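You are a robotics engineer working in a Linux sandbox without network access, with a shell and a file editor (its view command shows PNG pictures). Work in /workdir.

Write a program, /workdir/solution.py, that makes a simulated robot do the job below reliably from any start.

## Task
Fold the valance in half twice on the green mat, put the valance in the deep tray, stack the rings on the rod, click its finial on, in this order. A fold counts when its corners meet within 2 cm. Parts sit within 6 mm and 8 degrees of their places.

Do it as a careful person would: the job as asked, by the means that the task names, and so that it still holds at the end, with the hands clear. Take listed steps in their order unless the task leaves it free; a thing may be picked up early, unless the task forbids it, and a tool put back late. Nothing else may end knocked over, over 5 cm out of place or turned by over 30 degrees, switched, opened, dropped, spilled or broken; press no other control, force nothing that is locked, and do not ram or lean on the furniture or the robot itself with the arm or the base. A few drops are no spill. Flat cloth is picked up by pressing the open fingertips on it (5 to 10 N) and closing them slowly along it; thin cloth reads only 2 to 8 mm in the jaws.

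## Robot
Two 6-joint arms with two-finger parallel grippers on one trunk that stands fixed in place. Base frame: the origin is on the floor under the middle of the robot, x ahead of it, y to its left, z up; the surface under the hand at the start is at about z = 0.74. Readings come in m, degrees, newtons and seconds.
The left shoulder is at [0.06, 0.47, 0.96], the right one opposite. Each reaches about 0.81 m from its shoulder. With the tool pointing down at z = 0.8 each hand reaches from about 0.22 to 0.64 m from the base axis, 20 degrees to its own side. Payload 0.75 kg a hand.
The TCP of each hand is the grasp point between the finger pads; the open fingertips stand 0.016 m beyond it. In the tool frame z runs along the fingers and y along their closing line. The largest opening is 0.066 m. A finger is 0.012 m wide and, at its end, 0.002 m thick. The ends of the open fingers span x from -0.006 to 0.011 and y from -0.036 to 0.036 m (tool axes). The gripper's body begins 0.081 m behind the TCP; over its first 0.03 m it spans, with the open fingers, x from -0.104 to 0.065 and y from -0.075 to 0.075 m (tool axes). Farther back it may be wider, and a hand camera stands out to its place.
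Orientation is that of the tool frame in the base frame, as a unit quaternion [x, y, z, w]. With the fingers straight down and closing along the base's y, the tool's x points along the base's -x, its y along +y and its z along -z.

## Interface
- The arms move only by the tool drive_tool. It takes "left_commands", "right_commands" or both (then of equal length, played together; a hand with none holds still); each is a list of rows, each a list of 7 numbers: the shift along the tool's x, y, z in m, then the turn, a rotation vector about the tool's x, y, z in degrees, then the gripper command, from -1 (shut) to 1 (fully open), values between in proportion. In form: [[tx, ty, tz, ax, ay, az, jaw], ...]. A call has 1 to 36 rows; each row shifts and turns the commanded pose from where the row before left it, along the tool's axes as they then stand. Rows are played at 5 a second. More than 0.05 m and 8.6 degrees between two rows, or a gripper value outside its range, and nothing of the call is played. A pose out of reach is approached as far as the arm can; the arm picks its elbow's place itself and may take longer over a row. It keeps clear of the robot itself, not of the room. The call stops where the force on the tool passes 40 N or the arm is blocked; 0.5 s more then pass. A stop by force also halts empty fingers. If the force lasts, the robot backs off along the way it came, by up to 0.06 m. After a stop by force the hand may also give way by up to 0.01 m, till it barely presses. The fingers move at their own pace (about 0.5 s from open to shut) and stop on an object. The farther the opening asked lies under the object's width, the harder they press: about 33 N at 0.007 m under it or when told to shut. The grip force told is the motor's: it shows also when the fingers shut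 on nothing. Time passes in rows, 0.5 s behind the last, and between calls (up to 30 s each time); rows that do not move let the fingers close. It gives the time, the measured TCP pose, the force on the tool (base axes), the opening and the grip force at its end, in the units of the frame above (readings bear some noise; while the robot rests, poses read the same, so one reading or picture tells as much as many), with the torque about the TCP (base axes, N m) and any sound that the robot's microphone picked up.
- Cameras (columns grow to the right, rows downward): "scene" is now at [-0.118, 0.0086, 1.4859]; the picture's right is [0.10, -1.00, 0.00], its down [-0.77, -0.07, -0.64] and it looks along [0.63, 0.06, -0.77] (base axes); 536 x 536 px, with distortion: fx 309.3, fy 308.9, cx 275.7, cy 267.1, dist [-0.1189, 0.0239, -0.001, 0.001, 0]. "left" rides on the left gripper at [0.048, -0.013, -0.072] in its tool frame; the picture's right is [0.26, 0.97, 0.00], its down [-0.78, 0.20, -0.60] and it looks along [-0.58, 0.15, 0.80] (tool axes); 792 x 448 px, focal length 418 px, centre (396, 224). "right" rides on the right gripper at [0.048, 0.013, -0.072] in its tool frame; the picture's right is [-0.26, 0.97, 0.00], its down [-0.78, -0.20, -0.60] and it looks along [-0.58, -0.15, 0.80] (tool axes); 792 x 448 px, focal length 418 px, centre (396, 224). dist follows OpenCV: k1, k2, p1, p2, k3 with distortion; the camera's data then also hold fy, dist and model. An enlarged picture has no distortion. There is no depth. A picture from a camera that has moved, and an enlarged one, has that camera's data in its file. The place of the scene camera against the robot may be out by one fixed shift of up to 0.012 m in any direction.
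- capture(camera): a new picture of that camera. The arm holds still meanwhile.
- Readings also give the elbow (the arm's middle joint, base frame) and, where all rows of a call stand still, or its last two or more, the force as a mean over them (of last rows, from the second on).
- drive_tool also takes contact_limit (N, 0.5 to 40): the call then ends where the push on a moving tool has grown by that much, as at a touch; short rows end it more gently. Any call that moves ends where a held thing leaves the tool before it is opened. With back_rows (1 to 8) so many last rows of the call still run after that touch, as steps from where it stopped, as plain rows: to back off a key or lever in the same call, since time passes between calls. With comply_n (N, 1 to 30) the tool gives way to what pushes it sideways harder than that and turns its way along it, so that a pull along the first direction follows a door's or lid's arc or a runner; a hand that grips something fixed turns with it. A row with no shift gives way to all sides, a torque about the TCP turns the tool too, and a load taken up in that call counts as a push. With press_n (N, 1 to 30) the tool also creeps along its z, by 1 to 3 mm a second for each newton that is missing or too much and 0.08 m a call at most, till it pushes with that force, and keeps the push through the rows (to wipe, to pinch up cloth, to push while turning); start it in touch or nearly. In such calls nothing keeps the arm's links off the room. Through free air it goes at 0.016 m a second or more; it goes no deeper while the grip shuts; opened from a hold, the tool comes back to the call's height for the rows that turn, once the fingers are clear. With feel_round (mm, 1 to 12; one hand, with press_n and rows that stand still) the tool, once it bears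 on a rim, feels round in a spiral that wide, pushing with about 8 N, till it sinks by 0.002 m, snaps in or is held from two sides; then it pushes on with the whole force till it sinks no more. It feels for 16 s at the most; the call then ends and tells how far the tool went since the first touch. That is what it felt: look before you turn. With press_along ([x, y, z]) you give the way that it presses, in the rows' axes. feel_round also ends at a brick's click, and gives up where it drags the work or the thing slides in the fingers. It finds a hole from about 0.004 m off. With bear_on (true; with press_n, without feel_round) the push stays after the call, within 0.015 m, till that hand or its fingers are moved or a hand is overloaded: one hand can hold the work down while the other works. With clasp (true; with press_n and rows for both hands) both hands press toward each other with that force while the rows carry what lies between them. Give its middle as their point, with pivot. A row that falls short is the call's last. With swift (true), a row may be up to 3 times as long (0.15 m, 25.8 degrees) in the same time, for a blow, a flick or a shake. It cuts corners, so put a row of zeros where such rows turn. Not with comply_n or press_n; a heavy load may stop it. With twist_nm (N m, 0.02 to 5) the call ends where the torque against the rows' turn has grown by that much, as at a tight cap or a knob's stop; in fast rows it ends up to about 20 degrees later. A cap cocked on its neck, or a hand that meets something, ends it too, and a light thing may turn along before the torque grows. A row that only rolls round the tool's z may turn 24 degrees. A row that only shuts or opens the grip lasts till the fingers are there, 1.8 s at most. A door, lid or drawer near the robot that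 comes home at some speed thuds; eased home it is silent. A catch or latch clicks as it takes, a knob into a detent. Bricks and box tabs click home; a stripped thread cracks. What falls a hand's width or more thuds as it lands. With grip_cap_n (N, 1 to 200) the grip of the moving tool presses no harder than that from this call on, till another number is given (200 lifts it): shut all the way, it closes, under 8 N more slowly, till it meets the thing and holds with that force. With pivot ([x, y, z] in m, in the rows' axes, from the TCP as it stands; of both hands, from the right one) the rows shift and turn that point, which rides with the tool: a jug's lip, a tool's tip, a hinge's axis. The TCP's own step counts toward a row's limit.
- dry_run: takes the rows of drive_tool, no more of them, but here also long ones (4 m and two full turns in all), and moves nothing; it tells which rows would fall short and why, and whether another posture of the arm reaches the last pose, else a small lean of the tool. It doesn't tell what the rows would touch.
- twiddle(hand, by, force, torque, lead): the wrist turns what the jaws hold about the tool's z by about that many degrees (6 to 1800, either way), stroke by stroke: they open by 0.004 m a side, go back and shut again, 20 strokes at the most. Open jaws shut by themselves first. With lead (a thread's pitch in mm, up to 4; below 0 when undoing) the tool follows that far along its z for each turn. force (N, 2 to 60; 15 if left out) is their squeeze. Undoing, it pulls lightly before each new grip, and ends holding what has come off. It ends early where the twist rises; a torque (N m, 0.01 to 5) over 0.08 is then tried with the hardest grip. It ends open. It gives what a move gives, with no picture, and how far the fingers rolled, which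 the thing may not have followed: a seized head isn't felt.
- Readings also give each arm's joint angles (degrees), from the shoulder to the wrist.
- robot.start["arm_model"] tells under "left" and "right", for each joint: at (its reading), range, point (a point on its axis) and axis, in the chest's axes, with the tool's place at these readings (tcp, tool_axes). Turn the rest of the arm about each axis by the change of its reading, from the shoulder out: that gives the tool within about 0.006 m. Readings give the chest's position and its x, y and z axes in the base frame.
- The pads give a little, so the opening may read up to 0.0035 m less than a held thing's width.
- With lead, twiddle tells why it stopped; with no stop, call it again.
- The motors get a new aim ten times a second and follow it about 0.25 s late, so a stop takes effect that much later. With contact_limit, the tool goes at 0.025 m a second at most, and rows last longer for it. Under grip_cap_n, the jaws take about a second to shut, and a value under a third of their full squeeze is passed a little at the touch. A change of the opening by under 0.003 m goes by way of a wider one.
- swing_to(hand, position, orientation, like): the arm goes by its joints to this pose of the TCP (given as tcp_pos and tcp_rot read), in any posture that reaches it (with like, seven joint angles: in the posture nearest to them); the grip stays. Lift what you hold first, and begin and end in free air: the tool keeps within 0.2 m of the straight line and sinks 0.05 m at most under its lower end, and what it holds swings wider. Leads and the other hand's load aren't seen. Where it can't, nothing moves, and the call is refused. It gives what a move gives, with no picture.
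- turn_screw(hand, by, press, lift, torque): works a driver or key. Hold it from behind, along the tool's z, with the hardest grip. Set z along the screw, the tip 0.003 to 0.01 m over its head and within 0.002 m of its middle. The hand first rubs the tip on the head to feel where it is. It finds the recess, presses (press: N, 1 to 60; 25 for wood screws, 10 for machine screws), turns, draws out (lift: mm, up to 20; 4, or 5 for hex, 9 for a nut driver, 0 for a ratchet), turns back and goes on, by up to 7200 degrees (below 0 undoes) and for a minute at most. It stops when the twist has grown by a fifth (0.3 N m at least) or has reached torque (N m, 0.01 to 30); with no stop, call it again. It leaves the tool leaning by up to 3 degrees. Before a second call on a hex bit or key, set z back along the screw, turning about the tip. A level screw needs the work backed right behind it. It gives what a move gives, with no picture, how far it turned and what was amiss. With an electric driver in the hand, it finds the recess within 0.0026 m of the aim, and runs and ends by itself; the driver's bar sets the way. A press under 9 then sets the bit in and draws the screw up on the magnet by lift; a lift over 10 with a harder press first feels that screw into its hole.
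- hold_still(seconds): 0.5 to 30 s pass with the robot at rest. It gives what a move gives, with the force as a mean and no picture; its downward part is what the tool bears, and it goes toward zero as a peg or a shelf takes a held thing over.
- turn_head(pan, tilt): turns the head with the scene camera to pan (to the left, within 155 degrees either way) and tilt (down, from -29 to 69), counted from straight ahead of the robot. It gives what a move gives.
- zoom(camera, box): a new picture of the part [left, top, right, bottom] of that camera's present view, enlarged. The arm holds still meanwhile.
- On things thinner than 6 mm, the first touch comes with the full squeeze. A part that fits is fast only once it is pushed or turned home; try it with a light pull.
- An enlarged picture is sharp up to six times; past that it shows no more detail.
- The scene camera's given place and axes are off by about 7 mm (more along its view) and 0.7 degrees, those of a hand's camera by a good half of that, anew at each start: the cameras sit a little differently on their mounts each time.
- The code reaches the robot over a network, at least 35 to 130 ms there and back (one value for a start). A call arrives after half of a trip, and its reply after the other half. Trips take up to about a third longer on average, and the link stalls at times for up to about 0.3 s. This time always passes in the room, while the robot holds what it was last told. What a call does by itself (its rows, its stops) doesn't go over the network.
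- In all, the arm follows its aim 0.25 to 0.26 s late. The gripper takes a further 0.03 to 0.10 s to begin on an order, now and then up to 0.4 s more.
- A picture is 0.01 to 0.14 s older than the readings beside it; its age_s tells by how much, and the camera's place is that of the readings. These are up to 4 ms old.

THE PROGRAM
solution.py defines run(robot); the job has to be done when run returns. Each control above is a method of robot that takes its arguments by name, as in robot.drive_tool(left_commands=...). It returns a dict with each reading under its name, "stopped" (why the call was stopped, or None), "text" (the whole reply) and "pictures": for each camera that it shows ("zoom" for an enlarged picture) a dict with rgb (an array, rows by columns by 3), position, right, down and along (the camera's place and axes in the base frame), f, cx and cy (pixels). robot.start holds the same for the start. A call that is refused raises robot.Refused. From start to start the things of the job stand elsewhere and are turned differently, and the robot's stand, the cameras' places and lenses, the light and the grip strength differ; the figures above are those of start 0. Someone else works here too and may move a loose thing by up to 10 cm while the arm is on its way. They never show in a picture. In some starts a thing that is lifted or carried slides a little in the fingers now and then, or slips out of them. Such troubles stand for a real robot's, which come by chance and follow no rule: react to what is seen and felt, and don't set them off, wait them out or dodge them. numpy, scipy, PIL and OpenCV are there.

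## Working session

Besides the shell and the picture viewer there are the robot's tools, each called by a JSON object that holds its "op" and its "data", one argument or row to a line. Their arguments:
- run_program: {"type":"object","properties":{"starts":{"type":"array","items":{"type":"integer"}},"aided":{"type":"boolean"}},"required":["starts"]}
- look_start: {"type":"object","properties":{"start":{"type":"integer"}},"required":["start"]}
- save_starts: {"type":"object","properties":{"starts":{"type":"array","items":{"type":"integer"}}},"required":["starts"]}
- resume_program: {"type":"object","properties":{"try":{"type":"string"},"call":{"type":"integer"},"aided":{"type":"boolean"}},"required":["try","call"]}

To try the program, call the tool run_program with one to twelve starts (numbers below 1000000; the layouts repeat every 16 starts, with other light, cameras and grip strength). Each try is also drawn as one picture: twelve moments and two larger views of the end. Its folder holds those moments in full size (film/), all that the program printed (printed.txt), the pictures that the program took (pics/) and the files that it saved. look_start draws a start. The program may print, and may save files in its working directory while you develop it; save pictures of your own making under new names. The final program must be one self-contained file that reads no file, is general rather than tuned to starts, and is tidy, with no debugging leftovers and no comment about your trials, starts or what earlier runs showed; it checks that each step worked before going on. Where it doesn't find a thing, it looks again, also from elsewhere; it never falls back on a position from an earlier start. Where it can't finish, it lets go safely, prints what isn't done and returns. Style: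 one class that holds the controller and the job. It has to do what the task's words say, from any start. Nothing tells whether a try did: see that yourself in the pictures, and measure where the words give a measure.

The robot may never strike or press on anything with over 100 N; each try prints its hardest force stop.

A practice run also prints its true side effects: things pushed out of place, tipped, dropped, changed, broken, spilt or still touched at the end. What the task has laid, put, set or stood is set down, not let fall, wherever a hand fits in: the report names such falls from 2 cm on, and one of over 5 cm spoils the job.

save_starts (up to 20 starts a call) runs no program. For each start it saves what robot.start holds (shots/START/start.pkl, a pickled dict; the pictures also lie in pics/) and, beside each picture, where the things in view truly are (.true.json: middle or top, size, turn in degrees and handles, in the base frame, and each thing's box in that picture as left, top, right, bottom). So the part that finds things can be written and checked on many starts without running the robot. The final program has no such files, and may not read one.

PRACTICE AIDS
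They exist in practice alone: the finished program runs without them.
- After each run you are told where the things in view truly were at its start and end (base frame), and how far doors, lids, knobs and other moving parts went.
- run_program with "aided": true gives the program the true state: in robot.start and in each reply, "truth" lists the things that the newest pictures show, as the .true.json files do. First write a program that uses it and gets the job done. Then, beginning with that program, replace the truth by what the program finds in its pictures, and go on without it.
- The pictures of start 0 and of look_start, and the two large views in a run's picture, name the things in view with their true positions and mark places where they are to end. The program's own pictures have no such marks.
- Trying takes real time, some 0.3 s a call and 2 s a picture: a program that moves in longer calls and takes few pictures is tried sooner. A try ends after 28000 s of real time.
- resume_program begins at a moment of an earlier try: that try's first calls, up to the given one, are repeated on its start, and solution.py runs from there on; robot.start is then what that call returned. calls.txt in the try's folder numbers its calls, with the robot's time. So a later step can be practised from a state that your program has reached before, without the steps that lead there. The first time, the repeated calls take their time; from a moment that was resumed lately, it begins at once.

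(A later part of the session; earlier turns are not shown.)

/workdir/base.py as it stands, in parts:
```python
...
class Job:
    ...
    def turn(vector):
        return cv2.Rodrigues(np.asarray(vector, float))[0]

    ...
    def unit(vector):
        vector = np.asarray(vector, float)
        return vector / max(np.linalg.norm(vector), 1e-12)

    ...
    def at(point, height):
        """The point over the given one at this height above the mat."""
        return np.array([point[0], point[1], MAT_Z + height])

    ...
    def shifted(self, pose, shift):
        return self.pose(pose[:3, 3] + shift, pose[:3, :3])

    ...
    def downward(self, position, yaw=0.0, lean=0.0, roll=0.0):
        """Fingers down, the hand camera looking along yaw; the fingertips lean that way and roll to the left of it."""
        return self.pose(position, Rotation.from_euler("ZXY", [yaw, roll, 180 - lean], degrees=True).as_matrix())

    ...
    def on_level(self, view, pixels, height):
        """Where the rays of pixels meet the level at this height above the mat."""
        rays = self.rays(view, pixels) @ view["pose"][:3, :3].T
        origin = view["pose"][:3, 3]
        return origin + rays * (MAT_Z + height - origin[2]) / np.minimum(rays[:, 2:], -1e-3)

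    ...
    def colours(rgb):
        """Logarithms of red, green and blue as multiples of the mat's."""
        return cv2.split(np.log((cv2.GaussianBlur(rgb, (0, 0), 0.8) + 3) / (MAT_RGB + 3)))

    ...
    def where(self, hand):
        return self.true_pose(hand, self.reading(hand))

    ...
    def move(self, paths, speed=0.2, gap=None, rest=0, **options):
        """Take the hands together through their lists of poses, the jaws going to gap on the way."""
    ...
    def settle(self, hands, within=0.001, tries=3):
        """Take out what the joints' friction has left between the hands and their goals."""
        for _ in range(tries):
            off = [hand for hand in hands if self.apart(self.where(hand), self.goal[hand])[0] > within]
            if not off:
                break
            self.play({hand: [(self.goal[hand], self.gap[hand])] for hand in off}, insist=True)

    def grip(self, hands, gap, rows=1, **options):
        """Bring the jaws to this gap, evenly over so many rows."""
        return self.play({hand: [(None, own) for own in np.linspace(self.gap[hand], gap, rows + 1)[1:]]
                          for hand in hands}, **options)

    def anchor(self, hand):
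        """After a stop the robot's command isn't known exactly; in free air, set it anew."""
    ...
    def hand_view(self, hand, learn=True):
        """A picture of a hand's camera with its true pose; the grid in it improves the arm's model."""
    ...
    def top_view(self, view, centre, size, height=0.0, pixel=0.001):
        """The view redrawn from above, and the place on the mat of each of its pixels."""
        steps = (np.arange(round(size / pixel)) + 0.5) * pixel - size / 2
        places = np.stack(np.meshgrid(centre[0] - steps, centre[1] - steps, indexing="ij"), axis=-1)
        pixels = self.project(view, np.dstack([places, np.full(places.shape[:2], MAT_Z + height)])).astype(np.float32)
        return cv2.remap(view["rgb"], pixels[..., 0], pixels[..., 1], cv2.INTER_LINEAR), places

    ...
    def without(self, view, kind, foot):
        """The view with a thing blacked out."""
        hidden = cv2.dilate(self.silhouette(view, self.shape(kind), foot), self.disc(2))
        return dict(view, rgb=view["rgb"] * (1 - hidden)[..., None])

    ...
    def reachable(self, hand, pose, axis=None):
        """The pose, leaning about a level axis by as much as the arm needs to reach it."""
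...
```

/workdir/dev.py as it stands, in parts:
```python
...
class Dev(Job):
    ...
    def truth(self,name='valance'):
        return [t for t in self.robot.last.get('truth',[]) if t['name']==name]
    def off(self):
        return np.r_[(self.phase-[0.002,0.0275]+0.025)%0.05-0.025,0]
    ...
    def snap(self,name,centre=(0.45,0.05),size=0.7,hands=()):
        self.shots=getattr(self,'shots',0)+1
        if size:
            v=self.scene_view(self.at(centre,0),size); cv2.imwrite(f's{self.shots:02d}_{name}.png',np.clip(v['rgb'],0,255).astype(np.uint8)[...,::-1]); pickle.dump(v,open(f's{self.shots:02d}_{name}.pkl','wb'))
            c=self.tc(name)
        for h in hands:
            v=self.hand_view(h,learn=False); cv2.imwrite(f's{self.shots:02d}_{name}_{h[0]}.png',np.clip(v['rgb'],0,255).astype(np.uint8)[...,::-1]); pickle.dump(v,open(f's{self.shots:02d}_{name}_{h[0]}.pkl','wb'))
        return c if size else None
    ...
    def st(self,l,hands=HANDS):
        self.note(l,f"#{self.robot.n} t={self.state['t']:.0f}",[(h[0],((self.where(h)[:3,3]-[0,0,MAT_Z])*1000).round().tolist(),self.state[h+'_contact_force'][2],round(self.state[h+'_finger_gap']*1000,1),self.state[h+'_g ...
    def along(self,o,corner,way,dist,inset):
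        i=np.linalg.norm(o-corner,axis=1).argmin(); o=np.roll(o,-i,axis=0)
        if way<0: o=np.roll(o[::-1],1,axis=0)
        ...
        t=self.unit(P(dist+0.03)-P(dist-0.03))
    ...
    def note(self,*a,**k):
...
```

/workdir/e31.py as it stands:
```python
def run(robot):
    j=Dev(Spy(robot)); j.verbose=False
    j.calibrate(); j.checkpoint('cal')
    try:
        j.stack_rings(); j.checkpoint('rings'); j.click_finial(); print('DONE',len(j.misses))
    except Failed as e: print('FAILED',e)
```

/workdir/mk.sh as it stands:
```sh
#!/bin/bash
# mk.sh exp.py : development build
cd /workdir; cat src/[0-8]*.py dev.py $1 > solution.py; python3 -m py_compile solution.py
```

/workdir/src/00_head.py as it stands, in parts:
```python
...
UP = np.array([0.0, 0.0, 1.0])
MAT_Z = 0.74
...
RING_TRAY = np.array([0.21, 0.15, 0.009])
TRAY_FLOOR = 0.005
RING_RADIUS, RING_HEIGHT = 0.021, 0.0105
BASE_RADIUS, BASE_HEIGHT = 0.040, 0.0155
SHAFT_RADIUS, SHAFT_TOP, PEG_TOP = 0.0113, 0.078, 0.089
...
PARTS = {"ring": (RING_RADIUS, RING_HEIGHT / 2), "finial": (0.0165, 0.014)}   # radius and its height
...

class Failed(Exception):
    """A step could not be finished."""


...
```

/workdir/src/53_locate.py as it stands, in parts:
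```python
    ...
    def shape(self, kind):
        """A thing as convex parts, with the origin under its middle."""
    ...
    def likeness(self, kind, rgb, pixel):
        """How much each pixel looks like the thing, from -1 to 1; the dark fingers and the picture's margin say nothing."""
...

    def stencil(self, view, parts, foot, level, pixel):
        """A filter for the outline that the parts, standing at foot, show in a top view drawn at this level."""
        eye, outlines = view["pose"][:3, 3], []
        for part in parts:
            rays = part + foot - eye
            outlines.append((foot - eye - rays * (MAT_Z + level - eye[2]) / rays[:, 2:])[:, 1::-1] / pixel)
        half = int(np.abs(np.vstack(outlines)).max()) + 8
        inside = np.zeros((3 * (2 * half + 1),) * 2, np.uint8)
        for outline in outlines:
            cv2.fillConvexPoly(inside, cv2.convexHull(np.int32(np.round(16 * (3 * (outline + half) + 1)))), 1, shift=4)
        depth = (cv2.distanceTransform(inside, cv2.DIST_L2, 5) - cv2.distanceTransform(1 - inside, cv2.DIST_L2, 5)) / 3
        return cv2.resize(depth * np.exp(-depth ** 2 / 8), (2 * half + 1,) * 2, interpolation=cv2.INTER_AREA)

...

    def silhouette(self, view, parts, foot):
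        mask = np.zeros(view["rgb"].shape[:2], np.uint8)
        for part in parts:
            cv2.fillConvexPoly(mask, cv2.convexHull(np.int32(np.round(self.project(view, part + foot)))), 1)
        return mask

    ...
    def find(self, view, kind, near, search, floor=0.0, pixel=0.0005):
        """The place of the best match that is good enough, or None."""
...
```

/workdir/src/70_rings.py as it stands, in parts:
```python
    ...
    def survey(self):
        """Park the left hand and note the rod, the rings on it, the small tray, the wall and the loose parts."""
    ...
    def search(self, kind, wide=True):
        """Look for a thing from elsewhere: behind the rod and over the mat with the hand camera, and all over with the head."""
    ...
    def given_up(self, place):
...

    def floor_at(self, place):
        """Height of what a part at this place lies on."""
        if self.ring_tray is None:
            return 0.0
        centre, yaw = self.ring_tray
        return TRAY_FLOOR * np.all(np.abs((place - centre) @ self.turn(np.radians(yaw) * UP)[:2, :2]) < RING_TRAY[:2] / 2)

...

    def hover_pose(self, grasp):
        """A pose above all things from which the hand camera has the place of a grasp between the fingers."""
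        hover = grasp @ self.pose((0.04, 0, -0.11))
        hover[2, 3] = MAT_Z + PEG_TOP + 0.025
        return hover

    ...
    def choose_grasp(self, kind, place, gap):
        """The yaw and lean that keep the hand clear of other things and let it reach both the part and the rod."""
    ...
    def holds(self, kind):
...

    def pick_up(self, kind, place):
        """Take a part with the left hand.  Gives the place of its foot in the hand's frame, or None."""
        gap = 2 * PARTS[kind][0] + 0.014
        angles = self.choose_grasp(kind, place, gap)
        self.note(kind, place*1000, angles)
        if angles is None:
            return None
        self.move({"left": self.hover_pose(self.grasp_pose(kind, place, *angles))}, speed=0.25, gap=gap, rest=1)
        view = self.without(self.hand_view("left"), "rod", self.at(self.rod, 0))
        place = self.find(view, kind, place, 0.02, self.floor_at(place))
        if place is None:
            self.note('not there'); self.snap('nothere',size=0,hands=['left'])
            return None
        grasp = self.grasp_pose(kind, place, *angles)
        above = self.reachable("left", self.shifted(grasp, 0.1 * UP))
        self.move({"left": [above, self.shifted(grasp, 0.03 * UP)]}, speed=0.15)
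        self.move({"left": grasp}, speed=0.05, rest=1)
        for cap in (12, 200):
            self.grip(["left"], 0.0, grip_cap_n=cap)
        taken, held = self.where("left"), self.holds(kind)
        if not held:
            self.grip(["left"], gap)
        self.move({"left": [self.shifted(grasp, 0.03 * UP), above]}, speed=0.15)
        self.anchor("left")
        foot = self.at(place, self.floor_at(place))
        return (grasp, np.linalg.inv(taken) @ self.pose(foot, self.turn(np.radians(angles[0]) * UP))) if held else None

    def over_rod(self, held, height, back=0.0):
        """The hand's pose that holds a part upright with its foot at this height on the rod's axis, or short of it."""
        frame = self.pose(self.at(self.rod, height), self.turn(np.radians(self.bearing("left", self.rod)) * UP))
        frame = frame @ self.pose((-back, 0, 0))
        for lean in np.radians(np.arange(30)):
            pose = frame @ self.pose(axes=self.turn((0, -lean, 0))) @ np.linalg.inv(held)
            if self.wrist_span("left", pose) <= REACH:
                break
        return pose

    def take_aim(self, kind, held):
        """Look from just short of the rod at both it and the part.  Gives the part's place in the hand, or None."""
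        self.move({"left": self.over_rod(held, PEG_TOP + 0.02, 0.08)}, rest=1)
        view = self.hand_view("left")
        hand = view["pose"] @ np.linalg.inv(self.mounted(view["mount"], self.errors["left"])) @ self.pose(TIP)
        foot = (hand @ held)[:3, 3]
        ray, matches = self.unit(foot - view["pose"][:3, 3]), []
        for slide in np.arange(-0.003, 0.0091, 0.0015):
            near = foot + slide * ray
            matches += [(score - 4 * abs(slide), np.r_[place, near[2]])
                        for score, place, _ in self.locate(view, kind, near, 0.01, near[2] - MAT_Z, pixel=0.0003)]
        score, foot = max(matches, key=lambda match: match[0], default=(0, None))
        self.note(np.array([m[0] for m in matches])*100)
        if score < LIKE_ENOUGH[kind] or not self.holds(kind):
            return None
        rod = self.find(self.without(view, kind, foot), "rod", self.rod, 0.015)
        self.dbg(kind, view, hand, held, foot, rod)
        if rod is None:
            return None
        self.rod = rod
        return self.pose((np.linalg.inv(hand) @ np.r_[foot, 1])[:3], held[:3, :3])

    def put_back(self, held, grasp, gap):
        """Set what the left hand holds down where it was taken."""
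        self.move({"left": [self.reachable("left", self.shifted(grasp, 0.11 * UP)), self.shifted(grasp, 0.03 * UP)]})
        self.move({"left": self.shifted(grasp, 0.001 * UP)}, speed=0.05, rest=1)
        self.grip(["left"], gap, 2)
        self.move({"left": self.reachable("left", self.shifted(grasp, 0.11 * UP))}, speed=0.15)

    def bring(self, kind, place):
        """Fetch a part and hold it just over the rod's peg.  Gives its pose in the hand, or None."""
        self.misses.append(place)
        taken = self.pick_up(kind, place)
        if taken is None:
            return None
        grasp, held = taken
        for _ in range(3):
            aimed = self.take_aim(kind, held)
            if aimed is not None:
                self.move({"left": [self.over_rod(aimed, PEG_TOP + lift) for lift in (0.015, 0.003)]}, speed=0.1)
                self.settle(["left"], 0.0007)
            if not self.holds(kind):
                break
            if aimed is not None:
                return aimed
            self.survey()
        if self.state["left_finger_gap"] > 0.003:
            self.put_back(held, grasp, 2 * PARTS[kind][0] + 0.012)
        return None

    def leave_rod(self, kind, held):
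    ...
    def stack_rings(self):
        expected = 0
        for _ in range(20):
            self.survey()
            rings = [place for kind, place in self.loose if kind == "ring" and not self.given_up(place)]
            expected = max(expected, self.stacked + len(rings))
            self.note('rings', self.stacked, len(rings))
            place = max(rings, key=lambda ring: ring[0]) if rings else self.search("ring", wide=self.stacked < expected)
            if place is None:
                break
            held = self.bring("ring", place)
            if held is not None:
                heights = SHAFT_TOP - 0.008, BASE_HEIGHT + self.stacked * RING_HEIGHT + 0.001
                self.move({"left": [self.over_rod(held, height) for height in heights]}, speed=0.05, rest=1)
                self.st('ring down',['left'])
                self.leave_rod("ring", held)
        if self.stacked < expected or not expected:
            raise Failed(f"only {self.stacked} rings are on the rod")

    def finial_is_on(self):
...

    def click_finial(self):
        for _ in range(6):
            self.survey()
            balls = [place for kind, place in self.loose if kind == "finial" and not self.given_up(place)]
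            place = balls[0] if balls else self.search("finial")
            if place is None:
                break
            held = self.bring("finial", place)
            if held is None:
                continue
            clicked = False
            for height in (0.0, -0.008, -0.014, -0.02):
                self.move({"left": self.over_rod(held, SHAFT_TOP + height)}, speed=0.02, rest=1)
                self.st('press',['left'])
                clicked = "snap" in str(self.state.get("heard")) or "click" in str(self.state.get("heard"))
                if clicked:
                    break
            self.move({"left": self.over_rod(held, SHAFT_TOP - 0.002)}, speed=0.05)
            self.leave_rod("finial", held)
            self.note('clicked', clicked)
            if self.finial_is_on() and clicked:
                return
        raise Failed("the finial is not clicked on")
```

```bash
cd /workdir; python3 - <<'E'
s=open('src/53_locate.py').read()
a=s.index("    def stencil(self"); b=s.index("    def silhouette(self")
new='''    def edges(self, rgb):
        """Strength and doubled direction of the edges in a picture, as two channels."""
        red, green, blue = self.colours(rgb)
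        slopes = [cv2.Sobel(part, -1, 0, 1) + 1j * cv2.Sobel(part, -1, 1, 0)
                  for part in (2 * (red - green), 2 * (blue - green), green)]
        field = sum(slope ** 2 for slope in slopes)
        field /= (np.sqrt(np.abs(field)) + 0.1) * (np.sqrt(np.abs(field)) + 0.6)
        return np.dstack([field.real, field.imag]).astype(np.float32)

    def depth_map(self, view, parts, foot, level, pixel):
        """How many pixels each lies inside the outline that the parts, standing at foot, show in a top view at this level."""
        eye, outlines = view["pose"][:3, 3], []
        for part in parts:
            rays = part + foot - eye
            outlines.append((foot - eye - rays * (MAT_Z + level - eye[2]) / rays[:, 2:])[:, 1::-1] / pixel)
        half = int(np.abs(np.vstack(outlines)).max()) + 8
        inside = np.zeros((3 * (2 * half + 1),) * 2, np.uint8)
        for outline in outlines:
            cv2.fillConvexPoly(inside, cv2.convexHull(np.int32(np.round(16 * (3 * (outline + half) + 1)))), 1, shift=4)
        depth = (cv2.distanceTransform(inside, cv2.DIST_L2, 5) - cv2.distanceTransform(1 - inside, cv2.DIST_L2, 5)) / 3
        return cv2.resize(depth, (2 * half + 1,) * 2, interpolation=cv2.INTER_AREA)

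    def locate(self, view, kind, near, search, floor=0.0, yaws=(0.0,), pixel=0.0005):
        """The places within search of near where the view shows such a thing, as (score, place, yaw), best first."""
        parts = self.shape(kind)
        level = floor + parts[0][:, 2].mean()
        depths = [self.depth_map(view, [part @ self.turn(np.radians(yaw) * UP).T for part in parts],
                                 self.at(near, floor), level, pixel) for yaw in yaws]
        steps, most = int(search / pixel) + 1, max(map(len, depths))
        depths = [np.pad(depth, (most - len(depth)) // 2, constant_values=-9) for depth in depths]
        rgb, _ = self.top_view(view, near, (most + 2 * steps) * pixel, level, pixel)
        (likeness, seen), edges = self.likeness(kind, rgb, pixel), self.edges(rgb)

        def mean(picture, weights, signs):
            return (cv2.matchTemplate(picture, np.float32(signs), cv2.TM_CCORR)
                    / np.maximum(cv2.matchTemplate(seen, weights, cv2.TM_CCORR), 0.35 * weights.sum()))

        scores = []
        for depth in depths:
            border, line = depth * np.exp(-depth ** 2 / 8), np.exp(-depth ** 2 / 2)
            normal = np.exp(2j * np.arctan2(*np.gradient(depth)[::-1]))
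            colour = np.minimum(mean(likeness, np.abs(border), border), mean(likeness, *[np.maximum(border, 0)] * 2) + 0.2)
            outline = mean(edges * seen[..., None], line, np.dstack([line * normal.real, line * normal.imag]))
            scores.append(CW * colour + outline)
        best, found = np.max(scores, axis=0), []
        peaks = (best == ndimage.maximum_filter(best, int(0.03 / pixel))) & (best > 0.2)
        for row, column in np.argwhere(peaks[1:-1, 1:-1]) + 1:
            index = np.argmax([score[row, column] for score in scores])
            lines = scores[index][row - 1:row + 2, column], scores[index][row, column - 1:column + 2]
            fine = [(a - c) / min(2 * (a - 2 * b + c), -1e-6) for a, b, c in lines]
            place = near[:2] - pixel * (np.array([row, column]) - steps + np.clip(fine, -1, 1))
            found.append((best[row, column], place, yaws[index]))
        return sorted(found, key=lambda item: -item[0])

'''
open('src/53_locate.old','w').write(s)
open('src/53_locate.py','w').write(s[:a]+new+s[b:])
E
echo "CW=0.6" > /tmp/cw.py
sed -i 's/^class Failed/CW = 0.6\nclass Failed/' src/00_head.py
python3 t_loc.py 2>&1 | cut -c1-260
```

```text
--- 1 [ 81. 104.  77.] [109. 136. 105.]
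deep tray [1.28, 0.72, 0.61] 1.0 [ 0.7 -2. ] -0.5 | ring tray [1.3, 0.56, 0.55] 1.23 [-0.  -0.6] 0.0 | 2.1
  ring [(1.3, 2), (1.27, 2), (1.16, 1), (1.13, 1), (1.12, 2)] hand: (0.93, [-0.3, -0.3])(1.07, [0.5, -0.7])(1.32, [0.3, -0.3])(0.71, [0.1, -0.4])(1.34, [0.1, -0.2])(1.26, [0.3, -0.7])
  rod [(0.81, 1), (0.29, 447), (0.26, 235)] hand: (0.69, [-0.3, -0.9])(1.15, [-0.4, -0.2])
  finial [(0.89, 2), (0.42, 382), (0.37, 387)] hand: 
--- 2 [ 89. 115.  87.] [103. 131. 100.]
deep tray [1.2, 0.61, 0.61] 0.99 [ 0.4 -1.3] -0.5 | ring tray [1.24, 0.58, 0.57] 1.22 [-0.3 -0.4] 0.0 | 2.1
  ring [(1.31, 2), (1.31, 2), (1.29, 1), (1.09, 1), (1.09, 2)] hand: (1.33, [0.5, -0.5])(1.24, [0.2, -0.3])(1.11, [0.1, 0.0])(1.16, [0.8, -0.3])(1.29, [-0.0, -0.7])(1.24, [0.6, -0.5])
  rod [(0.77, 0), (0.32, 436), (0.23, 148)] hand: (1.03, [-0.2, -0.7])(1.16, [-0.0, 0.1])
  finial [(0.7, 0), (0.36, 274), (0.36, 295)] hand: 
--- 4 [78. 98. 72.] [ 92. 113.  82.]
deep tray [1.27, 0.82, 0.63] 0.95 [ 0.8 -1.3] 0.0 | ring tray [1.17, 0.65, 0.61] 0.98 [-1.  -0.5] 0.0 | 2.0
  ring [(1.34, 1), (1.31, 2), (1.31, 1), (1.22, 2), (1.16, 1)] hand: (1.32, [-0.0, 0.4])(1.22, [-0.1, -0.1])(1.34, [0.0, 0.4])(1.29, [-0.1, -0.3])
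  rod [(0.76, 0), (0.29, 442), (0.26, 137)] hand: (1.1, [0.7, -0.9])(1.18, [0.0, 0.0])
  finial [(1.17, 2), (0.4, 271), (0.36, 289)] hand: (1.18, [-0.1, 0.4])
--- 5 [ 89. 111.  83.] [ 92. 117.  88.]
deep tray [1.25, 0.62, 0.6] 0.85 [ 0.  -0.4] -0.5 | ring tray [1.27, 0.56, 0.55] 1.2 [-0.3 -0.6] 0.5 | 2.1
  ring [(1.32, 2), (1.32, 2), (1.15, 1), (1.13, 1), (1.11, 1)] hand: (1.31, [0.2, 0.1])
  rod [(0.83, 1), (0.31, 139), (0.29, 278)] hand: (1.08, [1.1, -0.3])(1.17, [0.3, 0.0])
  finial [(0.7, 2), (0.38, 108), (0.36, 89)] hand: (0.65, [0.8, -0.8])
--- 6 [79. 94. 67.] [ 96. 123.  94.]
deep tray [1.25, 0.6, 0.59] 1.11 [ 0.9 -1.1] 0.0 | ring tray [1.33, 0.62, 0.62] 1.22 [ 0.4 -0.6] -0.5 | 2.1
  ring [(1.32, 1), (1.31, 2), (1.3, 2), (1.08, 2), (1.07, 1), (0.25, 152), (0.2, 142)] hand: (1.28, [-0.3, 0.0])(1.32, [0.2, 0.2])(1.23, [0.0, 0.1])(1.35, [-0.1, 0.1])
  rod [(0.89, 1), (0.27, 303), (0.24, 318)] hand: (1.05, [0.6, 0.2])(1.14, [-0.3, 0.3])
  finial [(0.97, 3), (0.45, 129), (0.42, 161)] hand: (0.68, [0.2, -0.5])
--- 7 [ 81. 103.  76.] [154.  98.  48.]
deep tray [1.27, 0.62, 0.61] 0.97 [ 0.5 -1.5] -0.5 | ring tray [1.28, 0.56, 0.56] 1.2 [ 0.2 -0. ] 0.5 | 2.1
  ring [(1.32, 2), (1.31, 2), (1.1, 2), (1.05, 2), (0.99, 2)] hand: NoneNoneNoneNoneNoneNone
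  rod [(0.88, 1), (0.32, 125), (0.31, 149)] hand: NoneNone
  finial [(0.89, 1), (0.6, 383), (0.44, 287)] hand: NoneNone
--- 10 [77. 97. 72.] [ 90. 113.  83.]
deep tray [1.22, 0.6, 0.59] 0.99 [ 0.3 -1.7] 0.0 | ring tray [1.31, 0.61, 0.59] 1.21 [ 0.1 -0.5] 0.5 | 2.1
  ring [(1.32, 2), (1.32, 2), (1.1, 2), (1.08, 1), (1.07, 1)] hand: (1.2, [-0.1, -0.3])(1.3, [0.4, -0.4])(1.33, [0.3, -0.3])
  rod [(1.0, 1), (0.34, 246), (0.26, 155)] hand: (1.19, [0.2, 0.1])(1.18, [-0.2, 0.1])
  finial [(0.9, 1), (0.44, 384), (0.41, 421)] hand: (1.17, [0.3, -0.0])
--- 12 [71. 91. 66.] [ 91. 112.  81.]
deep tray [1.28, 0.64, 0.62] 1.0 [ 0.5 -1.4] 0.5 | ring tray [1.26, 0.54, 0.54] 1.22 [-0.1  0.1] 0.0 | 2.0
  ring [(1.36, 1), (1.34, 2), (1.32, 2), (1.23, 1), (1.1, 1), (0.21, 238)] hand: (1.34, [-0.6, 0.2])None
  rod [(0.94, 1), (0.32, 307), (0.27, 240)] hand: (1.12, [0.2, -0.1])(1.17, [-0.5, 0.0])
  finial [(0.75, 1), (0.39, 386), (0.37, 136)] hand: (0.63, [-0.1, -0.6])
--- 13 [ 79. 100.  74.] [ 94. 122.  93.]
deep tray [1.19, 0.66, 0.63] 1.07 [ 0.1 -0.7] -0.5 | ring tray [1.28, 0.63, 0.6] 1.21 [-0.5  0.3] -0.5 | 2.1
  ring [(1.34, 1), (1.32, 2), (1.3, 1), (1.12, 2), (1.1, 0), (0.2, 176), (0.2, 131)] hand: (1.33, [-0.0, 0.1])(1.0, [0.2, -0.1])(1.17, [0.1, 0.3])(1.28, [-0.1, 0.3])(1.21, [0.1, 0.2])(0.29, [-2.8, 2.5])
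  rod [(1.25, 1), (0.29, 248), (0.25, 152)] hand: (1.18, [0.6, 0.5])(1.2, [0.3, 0.4])
  finial [(0.81, 2), (0.46, 341), (0.44, 359)] hand: 
--- 15 [ 82. 109.  82.] [101. 126.  92.]
deep tray [1.21, 0.7, 0.66] 0.93 [ 0.6 -1.4] -0.5 | ring tray [1.06, 0.65, 0.59] 0.96 [-0.5 -0.2] 0.5 | 2.0
  ring [(1.33, 1), (1.21, 2), (1.15, 1), (1.11, 1), (1.02, 1)] hand: (1.26, [0.6, -0.3])(1.14, [0.2, 0.2])(1.35, [0.5, -0.2])(1.26, [0.2, 0.0])
  rod [(0.81, 1), (0.28, 452), (0.25, 125)] hand: (1.09, [0.2, -1.4])(1.16, [0.2, -0.7])
  finial [(1.12, 2), (0.45, 323), (0.4, 283)] hand: (1.16, [0.1, -0.4])
```

```bash
cd /workdir; cat > t_aim.py <<'E'
import pickle,cv2,numpy as np,subprocess,glob,sys
subprocess.run('cat src/[0-8]*.py > base.py',shell=True)
import base
from base import *
np.set_printoptions(precision=1,suppress=True,linewidth=220)
j=Job.__new__(Job); j.stacked=0
if 'n' in sys.argv[1]:
  for f in sorted(glob.glob('runs/046_start*/s*nothere_l.pkl')):
    v=pickle.load(open(f,'rb')); c=j.on_level(v,[(380,150)],0.01)[0][:2]
    k='ring' if 'start7' in f else 'finial'
    print(f[9:22],k,[(round(float(s),2),(p*1000).round().tolist()) for s,p,_ in j.locate(v,k,c,0.04,0.005)[:2]])
for f in sorted(glob.glob(f'runs/{sys.argv[2]}_start*/aim*.pkl')):
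    kind,view,hand,held,T,j.stacked,rod=pickle.load(open(f,'rb'))
    if kind[0] not in sys.argv[1]: continue
    tr,tt=T['curtain ring' if kind=='ring' else 'ball finial']
    i=np.argmax([p[2] for p in tr]); t=tr[i]-[0,0,0.00525 if kind=='ring' else 0.0155]
    foot=(hand@held)[:3,3]; ray=j.unit(foot-view['pose'][:3,3]); M=[]
    for slide in np.arange(-0.004,0.0091,0.001):
        near=foot+slide*ray
        M+=[(s,np.r_[p,near[2]]) for s,p,_ in j.locate(view,kind,near,0.01,near[2]-MAT_Z,pixel=0.0003)[:1]]
    s,p=max(M,key=lambda m:m[0])
    r=j.locate(j.without(view,kind,p),'rod',rod,0.015)
    R=T['curtain ring rod'][0]
    print(f[9:24],kind,'tilt',tt[i]['tilt'],np.array([int(m[0]*100) for m in M]),'prior',(foot-t)*1000,'err',(p-t)*1000,'rod',r and round(r[0][0],2),(r[0][1]-R[0][:2])*1000 if r and R else None)
E
python3 t_aim.py nrf 046
```

```text
start201/s06_ finial [(0.73, [264.0, 306.0])]
start43/s06_n finial [(0.59, [334.0, 299.0])]
start43/s07_n finial [(0.61, [334.0, 299.0])]
start43/s08_n finial [(0.6, [334.0, 299.0])]
start7/s03_no ring [(0.81, [435.0, 403.0])]
start7/s04_no ring [(0.79, [435.0, 403.0])]
start7/s05_no ring [(0.8, [435.0, 403.0])]
start7/s06_no ring [(0.77, [406.0, 331.0])]
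start7/s07_no ring [(0.77, [406.0, 330.0])]
start7/s08_no ring [(0.81, [406.0, 331.0])]
start7/s09_no ring [(0.77, [331.0, 414.0])]
start7/s10_no ring [(0.73, [331.0, 414.0])]
start7/s11_no ring [(0.73, [331.0, 413.0])]
start201/aim01. ring tilt 0 [ 79  89 102 112 115 114 108  99  90  79  70  64  62  61] prior [ 1.3  0.7 -0. ] err [-0.4 -0.4 -0. ] rod 1.22 [-0.7 -0.5]
start201/aim02. ring tilt 0 [ 78  94 106 112 111 106  98  90  81  70  62  58  58  56] prior [-0.2 -2.  -0.4] err [-1.  -0.3  0.5] rod 1.21 [-0.7 -0.5]
start201/aim03. ring tilt 0 [ 70  83  97 106 108 105 100  96  89  80  71  65  61  58] prior [-0.  -0.7  0.7] err [-0.4 -0.7  0.7] rod 1.22 [-0.4 -0.5]
start201/aim04. ring tilt 0 [ 72  87 100 107 108  98  86  76  66  60  59  58  56  53] prior [-0.6  1.1  0.4] err [-0.3 -0.6  0.4] rod 1.23 [ 0.2 -0.6]
start201/aim05. ring tilt 0 [ 75  85  97 104 105 101  98  94  88  79  71  67  64  59] prior [-0.3 -0.7  0.6] err [-0.5 -0.   0.6] rod 1.09 [-0.4 -1.2]
start201/aim07. finial tilt 0 [ 42  44  52  78 105 107  94  82  75  69  63  58  53  49] prior [ 0.8 -1.1 -0.3] err [ 0.3 -0.7 -1.2] rod 0.72 [ 1.4 -3.3]
start201/aim08. finial tilt 91 [57 55 54 52 49 46 46 49 49 46 41 38 37 35] prior [ 3.3 -5.3 -1.1] err [ 2.4 -2.3  2.2] rod 0.81 [0.4 0. ]
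start205/aim01. ring tilt 0 [ 81  98 112 119 118 112 106 101  95  85  74  68  65  63] prior [-0.2  0.   0.7] err [-0.7 -0.   1.5] rod 1.24 [ 0.  -0.1]
start205/aim02. ring tilt 0 [ 94 107 115 117 112 104  97  91  81  73  68  63  58  56] prior [ 0.8 -0.3 -0.2] err [-0.1  0.2  0.7] rod 1.23 [-0.1 -0.2]
start205/aim03. ring tilt 166 [59 60 64 69 72 72 68 62 59 57 56 56 55 54] prior [ 0.4 -1.3 -5.5] err [ 1.4  0.3 -5.5] rod 1.21 [-0.2 -0.2]
start205/aim04. ring tilt 0 [ 90 104 113 116 112 103  98  92  84  76  69  64  61  58] prior [ 0.2 -1.3  0.1] err [-0.6 -0.2  1. ] rod 1.23 [-0.1 -0.2]
start205/aim05. ring tilt 1 [102 108 108 101  97  94  88  79  71  67  63  61  58  56] prior [ 0.5  0.9 -1.7] err [-0.8 -0.3  0.9] rod 1.17 [ 0.6 -0. ]
start205/aim06. finial tilt 1 [ 30  32  39  59  94 113 110  91  73  66  63  60  57  55] prior [0.9 0.5 0.5] err [ 0.2  0.  -0.3] rod 0.95 [0.9 0.7]
start43/aim01.p ring tilt 0 [ 92 108 119 122 118 110 105 101  94  85  75  68  65  65] prior [-0.6 -0.9 -0.1] err [-0.4 -0.3  0.8] rod 1.26 [-0.4 -0.2]
start43/aim02.p ring tilt 0 [ 95 109 117 118 113 104  98  93  86  78  72  66  62  61] prior [-1.4 -0.5 -0.5] err [-0.6 -0.6  0.4] rod 1.25 [-0.3 -0.2]
start43/aim03.p ring tilt 0 [ 84  96 110 118 119 113 103  96  91  83  77  70  65  65] prior [-0.9  0.2  0.1] err [ 0.1 -0.2  0.1] rod 1.28 [-0.4 -0.2]
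start43/aim04.p ring tilt 0 [ 81  95 111 119 119 112 102  97  92  86  79  73  68  66] prior [ 0.2 -1.6 -0. ] err [-0.2 -0.8 -0. ] rod 1.24 [-0.1 -0.3]
start43/aim05.p ring tilt 1 [113 107 103  96  87  80  74  69  65  63  60  59  57  55] prior [ 6.4 -1.9 -3.7] err [-0.1  0.  -0.2] rod 1.14 [ 0.1 -0.8]
start7/aim01.pk ring tilt 0 [ 84  99 108 111 111 109 105  98  89  81  77  75  76  74] prior [ 0.7  0.9 -0.2] err [-0.3 -0.4 -0.2] rod 1.07 [-0.7  0.2]
start7/aim02.pk ring tilt 0 [ 84  97 103 105 103 102  99  91  82  76  71  68  67  65] prior [-0.5  1.5  0.3] err [-1.  -0.1  1.1] rod 1.17 [-0.8  0.1]
```

```bash
cd /workdir; python3 - <<'E'
import json,glob,numpy as np
np.set_printoptions(precision=0,suppress=True,linewidth=200)
t=json.load(open(glob.glob('shots/0/*scene*.true.json')[0])) if glob.glob('shots/0/*scene*.true.json') else None
print(glob.glob('shots/0/*'), glob.glob('shots/0/*/*'))
for s in list(range(16))+list(range(100,116)):
    f=glob.glob(f'shots/{s}/**/*scene*.true.json',recursive=True)[0]; t=json.load(open(f)); t=t if isinstance(t,list) else t.get('things',t)
    tray=[x for x in t if x['name']=='curtain ring tray'][0]; a=np.radians(tray['yaw']+90); R=np.array([[np.cos(a),-np.sin(a)],[np.sin(a),np.cos(a)]])
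    o=[]
    for x in t:
        if x['name'] in('curtain ring','ball finial'):
            l=(np.array(x['centre'][:2])-tray['centre'][:2])@R; d=(np.array([0.105,0.075])-np.abs(l))*1000
            o.append((x['name'][0]+str(int(x['centre'][0]*1000)),d.astype(int).tolist()) if d.min()>0 else x['name'][0])
    print(s,o)
E
```

```text
['shots/0/start.pkl', 'shots/0/pics'] ['shots/0/pics/000_scene.png', 'shots/0/pics/000_left.json', 'shots/0/pics/000_left.png', 'shots/0/pics/000_scene.json', 'shots/0/pics/000_scene.true.json', 'shots/0/pics/000_right.true.json', 'shots/0/pics/000_right.png', 'shots/0/pics/000_left.true.json', 'shots/0/pics/000_right.json']
0 ['c', ('c272', [41, 48]), ('c337', [103, 40]), 'c', 'c', 'b']
1 [('c314', [69, 50]), ('c425', [29, 29]), ('c402', [53, 42]), 'c', 'c', 'b']
2 [('c314', [85, 47]), 'c', 'c', ('c400', [36, 30]), 'c', ('b256', [29, 39])]
3 ['c', ('c293', [73, 36]), ('c377', [53, 52]), 'c', 'c', ('b347', [90, 24])]
4 ['c', 'c', 'c', ('c309', [95, 54]), 'c', 'b']
5 ['c', ('c284', [37, 42]), ('c390', [66, 40]), ('c304', [62, 31]), 'c', ('b418', [33, 39])]
6 [('c310', [34, 39]), 'c', ('c311', [35, 40]), 'c', 'c', ('b436', [49, 22])]
7 [('c331', [47, 42]), 'c', 'c', ('c406', [72, 40]), ('c435', [58, 31]), 'b']
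8 ['c', ('c287', [38, 52]), ('c357', [103, 39]), ('c295', [44, 26]), 'c', ('b404', [53, 35])]
9 ['c', ('c328', [94, 35]), 'c', 'c', 'c', ('b257', [22, 55])]
10 [('c393', [46, 40]), ('c272', [34, 39]), ('c336', [103, 39]), 'c', 'c', 'b']
11 ['c', ('c259', [35, 39]), ('c252', [38, 28]), 'c', 'c', ('b325', [101, 41])]
12 [('c340', [88, 27]), 'c', 'c', ('c276', [56, 27]), 'c', ('b408', [32, 40])]
13 ['c', ('c273', [34, 40]), ('c422', [26, 26]), 'c', 'c', 'b']
14 [('c261', [35, 40]), ('c406', [29, 46]), 'c', 'c', 'c', ('b253', [26, 38])]
15 [('c317', [104, 39]), ('c247', [35, 39]), ('c382', [38, 49]), 'c', 'c', 'b']
100 ['c', 'c', 'c', ('c309', [95, 54]), 'c', 'b']
101 ['c', ('c284', [37, 42]), ('c390', [66, 40]), ('c304', [62, 31]), 'c', ('b418', [33, 39])]
102 [('c311', [35, 38]), 'c', ('c311', [35, 41]), 'c', 'c', ('b436', [49, 23])]
103 [('c331', [47, 42]), 'c', 'c', ('c406', [72, 40]), ('c435', [58, 31]), 'b']
104 ['c', ('c287', [38, 52]), ('c357', [103, 39]), ('c295', [44, 26]), 'c', ('b404', [53, 35])]
105 ['c', ('c328', [94, 35]), 'c', 'c', 'c', ('b257', [22, 55])]
106 [('c393', [46, 40]), ('c272', [34, 39]), ('c336', [103, 39]), 'c', 'c', 'b']
107 ['c', ('c259', [35, 39]), ('c252', [38, 28]), 'c', 'c', ('b325', [101, 41])]
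108 [('c339', [89, 26]), 'c', 'c', ('c275', [55, 27]), 'c', ('b408', [32, 40])]
109 ['c', ('c273', [34, 40]), ('c422', [26, 26]), 'c', 'c', 'b']
110 [('c261', [35, 40]), ('c406', [29, 46]), 'c', 'c', 'c', ('b253', [26, 38])]
111 [('c317', [104, 39]), ('c247', [35, 39]), ('c382', [38, 49]), 'c', 'c', 'b']
112 ['c', ('c272', [41, 47]), ('c336', [103, 40]), 'c', 'c', 'b']
113 [('c314', [69, 49]), ('c425', [29, 29]), ('c403', [52, 43]), 'c', 'c', 'b']
114 [('c315', [86, 47]), 'c', 'c', ('c400', [36, 30]), 'c', ('b257', [30, 39])]
115 ['c', ('c293', [73, 36]), ('c376', [54, 51]), 'c', 'c', ('b347', [90, 25])]
```

```bash
cd /workdir; rm src/53_locate.old; python3 - <<'E'
import re
p='src/53_locate.py'; s=open(p).read(); s=s.replace('CW * colour','0.6 * colour').replace('(best > 0.2)','(best > 0.3)'); open(p,'w').write(s)
p='src/00_head.py'; s=open(p).read(); s=s.replace('CW = 0.6\n','')
s=re.sub(r'LIKE_ENOUGH = .*','LIKE_ENOUGH = {"ring": 0.55, "finial": 0.5, "rod": 0.55, "deep tray": 0.8, "ring tray": 0.8}',s)
s=s.replace("TRAY_FLOOR = 0.005\n","TRAY_FLOOR, TRAY_RIM = 0.005, 0.005\n")
open(p,'w').write(s)
p='src/70_rings.py'; s=open(p).read()
a=s.index("    def floor_at"); b=s.index("    def hover_pose")
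s=s[:a]+'''    def in_ring_tray(self, places):
        """How far places lie inside the small tray's outer edge."""
        if self.ring_tray is None:
            return np.full(np.shape(places)[:-1], -1.0)
        centre, yaw = self.ring_tray
        return (RING_TRAY[:2] / 2 - np.abs((places - centre) @ self.turn(np.radians(yaw) * UP)[:2, :2])).min(axis=-1)

    def floor_at(self, place):
        """Height of what a part at this place lies on."""
        return TRAY_FLOOR * (self.in_ring_tray(place) > 0)

    def rim_room(self, pose, gap, place):
        """How far the fingertips stay from the small tray's rim, on the side of the part at place."""
        tips = np.array([(x, y * (gap / 2 + 0.002), 0, 1) for x in (-0.006, 0.006) for y in (-1, 1)]) @ pose.T
        if tips[:, 2].min() > MAT_Z + RING_TRAY[2] + 0.001:
            return 1.0
        inside = self.in_ring_tray(tips[:, :2])
        return inside.min() - TRAY_RIM if self.floor_at(place) else -inside.max()

    def crowding(self, pose, gap, place):
        """How close the left hand comes, at this pose, to all but the part at place."""
        fingers = [(x * (0.006 + 0.2 * up), y * (gap / 2 + 0.003 + 0.4 * up), -up)
                   for up in np.arange(0, 0.1, 0.01) for x in (-1, 0, 1) for y in (-1, 1)]
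        body = [(x, y, -0.097) for x in np.linspace(-0.107, 0.062, 10) for y in np.linspace(-0.075, 0.075, 9)]
        camera = [(x, y, -0.078) for x in (0.035, 0.06) for y in (-0.035, -0.013, 0.01)]
        points = np.array(fingers + body + camera) @ pose[:3, :3].T + pose[:3, 3] - MAT_Z * UP
        posts = [(*self.rod, BASE_RADIUS, BASE_HEIGHT), (*self.rod, SHAFT_RADIUS, PEG_TOP)]
        posts += [(*other, PARTS[kind][0], 2 * PARTS[kind][1] + self.floor_at(other))
                  for kind, other in self.loose if np.linalg.norm(other - place) > 0.025]
        posts = np.array(posts)[:, None]
        room = np.maximum(np.linalg.norm(points[:, :2] - posts[..., :2], axis=2) - posts[..., 2], points[:, 2] - posts[..., 3])
        cost = 10 * max(0.016 - min(room.min(), self.wall - points[:, 1].max()), 0)
        cost += 10 * max(0.178 - points[points[:, 2] < 0.13, 0].min(initial=1), 0)
        return cost + 3 * np.clip(0.005 - self.rim_room(pose, gap, place), 0, 0.007)

    def grasp_pose(self, kind, place, yaw, lean):
        """The pose that has the part's widest girth between the pads and the fingertips just off the floor."""
        middle, clearance = PARTS[kind][1:]
        pose = self.downward(self.at(place, self.floor_at(place) + middle), yaw, lean)
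        return self.shifted(pose, (middle - clearance - 0.005 * np.linalg.norm(pose[:2, 2])) / -pose[2, 2] * pose[:3, 2])

'''+s[b:]
a=s.index("    def pick_up"); b=s.index("    def over_rod")
s=s[:a]+'''    def nudge(self, grasp, shift):
        """Put the shut fingertips into a ring and slide it along."""
        path = [self.shifted(grasp, np.r_[part * shift, height]) for part, height in ((0, 0.1), (0, 0.03), (0, 0.001), (1, 0.001))]
        self.move({"left": [self.reachable("left", pose) for pose in path[:2]]}, speed=0.15, gap=0.002)
        self.move({"left": [self.reachable("left", pose) for pose in path[2:]]}, speed=0.04, rest=1)
        self.move({"left": [self.reachable("left", self.shifted(grasp, np.r_[0.85 * shift, height])) for height in (0.001, 0.1)]},
                  speed=0.15)

    def pick_up(self, kind, place):
        """Take a part with the left hand.  Gives the hand's pose there and the place of the part's foot in the hand, or None."""
        gap = 2 * PARTS[kind][0] + 0.012
        angles = self.choose_grasp(kind, place, gap)
        self.note(kind, place*1000, angles)
        if angles is None:
            return None
        self.move({"left": self.hover_pose(self.grasp_pose(kind, place, *angles))}, speed=0.25, gap=gap, rest=1)
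        view = self.without(self.hand_view("left"), "rod", self.at(self.rod, 0))
        self.dbh(kind, view, place)
        place = self.find(view, kind, place, 0.02, self.floor_at(place))
        if place is None:
            self.note('not there'); self.snap('nothere',size=0,hands=['left'])
            return None
        grasp = self.grasp_pose(kind, place, *angles)
        if kind == "ring" and self.floor_at(place) and self.rim_room(grasp, gap, place) < 0.001:
            self.note('nudge')
            self.nudge(grasp, 0.032 * self.unit(self.ring_tray[0] - place))
            return None
        above = self.reachable("left", self.shifted(grasp, 0.1 * UP))
        self.move({"left": [above, self.shifted(grasp, 0.03 * UP)]}, speed=0.15)
        self.move({"left": grasp}, speed=0.05, rest=1)
        self.settle(["left"], 0.0015, 1)
        for cap in (12, 200):
            self.grip(["left"], 0.0, grip_cap_n=cap)
        taken, held = self.where("left"), self.holds(kind)
        if not held:
            self.st('missed',['left'])
            self.grip(["left"], gap)
        self.move({"left": [self.shifted(grasp, 0.03 * UP), above]}, speed=0.15)
        self.anchor("left")
        foot = self.at(place, self.floor_at(place))
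        return (grasp, np.linalg.inv(taken) @ self.pose(foot, self.turn(np.radians(angles[0]) * UP))) if held else None

'''+s[b:]
s=s.replace('self.over_rod(held, PEG_TOP + 0.02, 0.08)','self.over_rod(held, PEG_TOP + 0.02, 0.08 if kind == "ring" else 0.14)')
s=s.replace("np.arange(-0.003, 0.0091, 0.0015)","np.arange(-0.005, 0.0091, 0.001)")
a=s.index("    def click_finial")
s=s[:a]+'''    def find_peg(self, held):
        """Lower the finial over the peg, trying round about while it stands on it.  Gives its place in the hand, or None."""
        for x, y in ((0, 0), (3, 0), (-3, 0), (0, 3), (0, -3), (6, 0), (-6, 0)):
            tried = held @ self.pose((x / 1000, y / 1000, 0))
            self.move({"left": self.over_rod(tried, PEG_TOP + 0.003)}, speed=0.05)
            self.settle(["left"], 0.0007)
            self.move({"left": self.over_rod(tried, SHAFT_TOP + 0.003)}, speed=0.02, rest=1)
            self.st(f'peg {x} {y} foot {((self.where("left") @ held)[2, 3]-MAT_Z)*1000:.1f}',['left'])
            if (self.where("left") @ held)[2, 3] < MAT_Z + PEG_TOP - 0.004:
                return tried
            self.move({"left": self.over_rod(tried, PEG_TOP + 0.005)}, speed=0.05)
        return None

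    def press_finial(self, held):
        """Press harder and harder till the finial snaps."""
        for depth in (0.008, 0.013, 0.018):
            self.move({"left": self.over_rod(held, SHAFT_TOP - depth)}, speed=0.02, rest=1)
            self.st('press',['left'])
            if any(sound in str(self.state.get("heard")) for sound in ("snap", "click")):
                return True
        return False

    def click_finial(self):
        for _ in range(6):
            self.survey()
            balls = [place for kind, place in self.loose if kind == "finial" and not self.given_up(place)]
            place = balls[0] if balls else self.search("finial")
            if place is None:
                break
            brought = self.bring("finial", place)
            if brought is None:
                continue
            grasp, held = brought
            held = self.find_peg(held)
            if held is None:
                self.put_back("finial", grasp)
                continue
            clicked = self.press_finial(held)
            self.move({"left": self.over_rod(held, SHAFT_TOP - 0.002)}, speed=0.05)
            self.leave_rod("finial", held)
            self.note('clicked', clicked)
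            if self.finial_is_on() and clicked:
                return
        raise Failed("the finial is not clicked on")
'''
s=s.replace("def put_back(self, held, grasp, gap):","def put_back(self, kind, grasp):").replace('''        self.grip(["left"], gap, 2)
        self.move({"left": self.reachable("left", self.shifted(grasp, 0.11 * UP))}''','''        self.grip(["left"], 2 * PARTS[kind][0] + 0.012, 2)
        self.move({"left": self.reachable("left", self.shifted(grasp, 0.11 * UP))}''')
s=s.replace("self.put_back(held, grasp, 2 * PARTS[kind][0] + 0.012)","self.put_back(kind, grasp)").replace("                return aimed\n","                return grasp, aimed\n")
s=s.replace('''            held = self.bring("ring", place)
            if held is not None:
''','''            brought = self.bring("ring", place)
            if brought is not None:
                held = brought[1]
''').replace("Gives its pose in the hand, or None.\"\"\"\n        self.misses","Gives where the hand took it and its pose in the hand, or None.\"\"\"\n        self.misses")
open(p,'w').write(s)
p='src/00_head.py'; s=open(p).read()
s=re.sub(r'PARTS = .*','PARTS = {"ring": (RING_RADIUS, RING_HEIGHT / 2, 0.0008),   # radius, its height, and that of the fingertips\n         "finial": (0.0165, 0.014, 0.0055)}',s)
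open(p,'w').write(s)
p='dev.py'; s=open(p).read()
s+='''    def dbh(self,kind,view,place):
        f=self.locate(view,kind,place,0.02,self.floor_at(place))
        tr=[np.array(t['centre'])+self.off() for t in self.truth('curtain ring' if kind=='ring' else 'ball finial')]
        if f and tr: self.note('hover',kind,round(f[0][0],2),min((f[0][1]-t[:2] for t in tr),key=np.linalg.norm)*1000)
'''
open(p,'w').write(s)
E
./mk.sh e31.py
```

```text
(no output)
```

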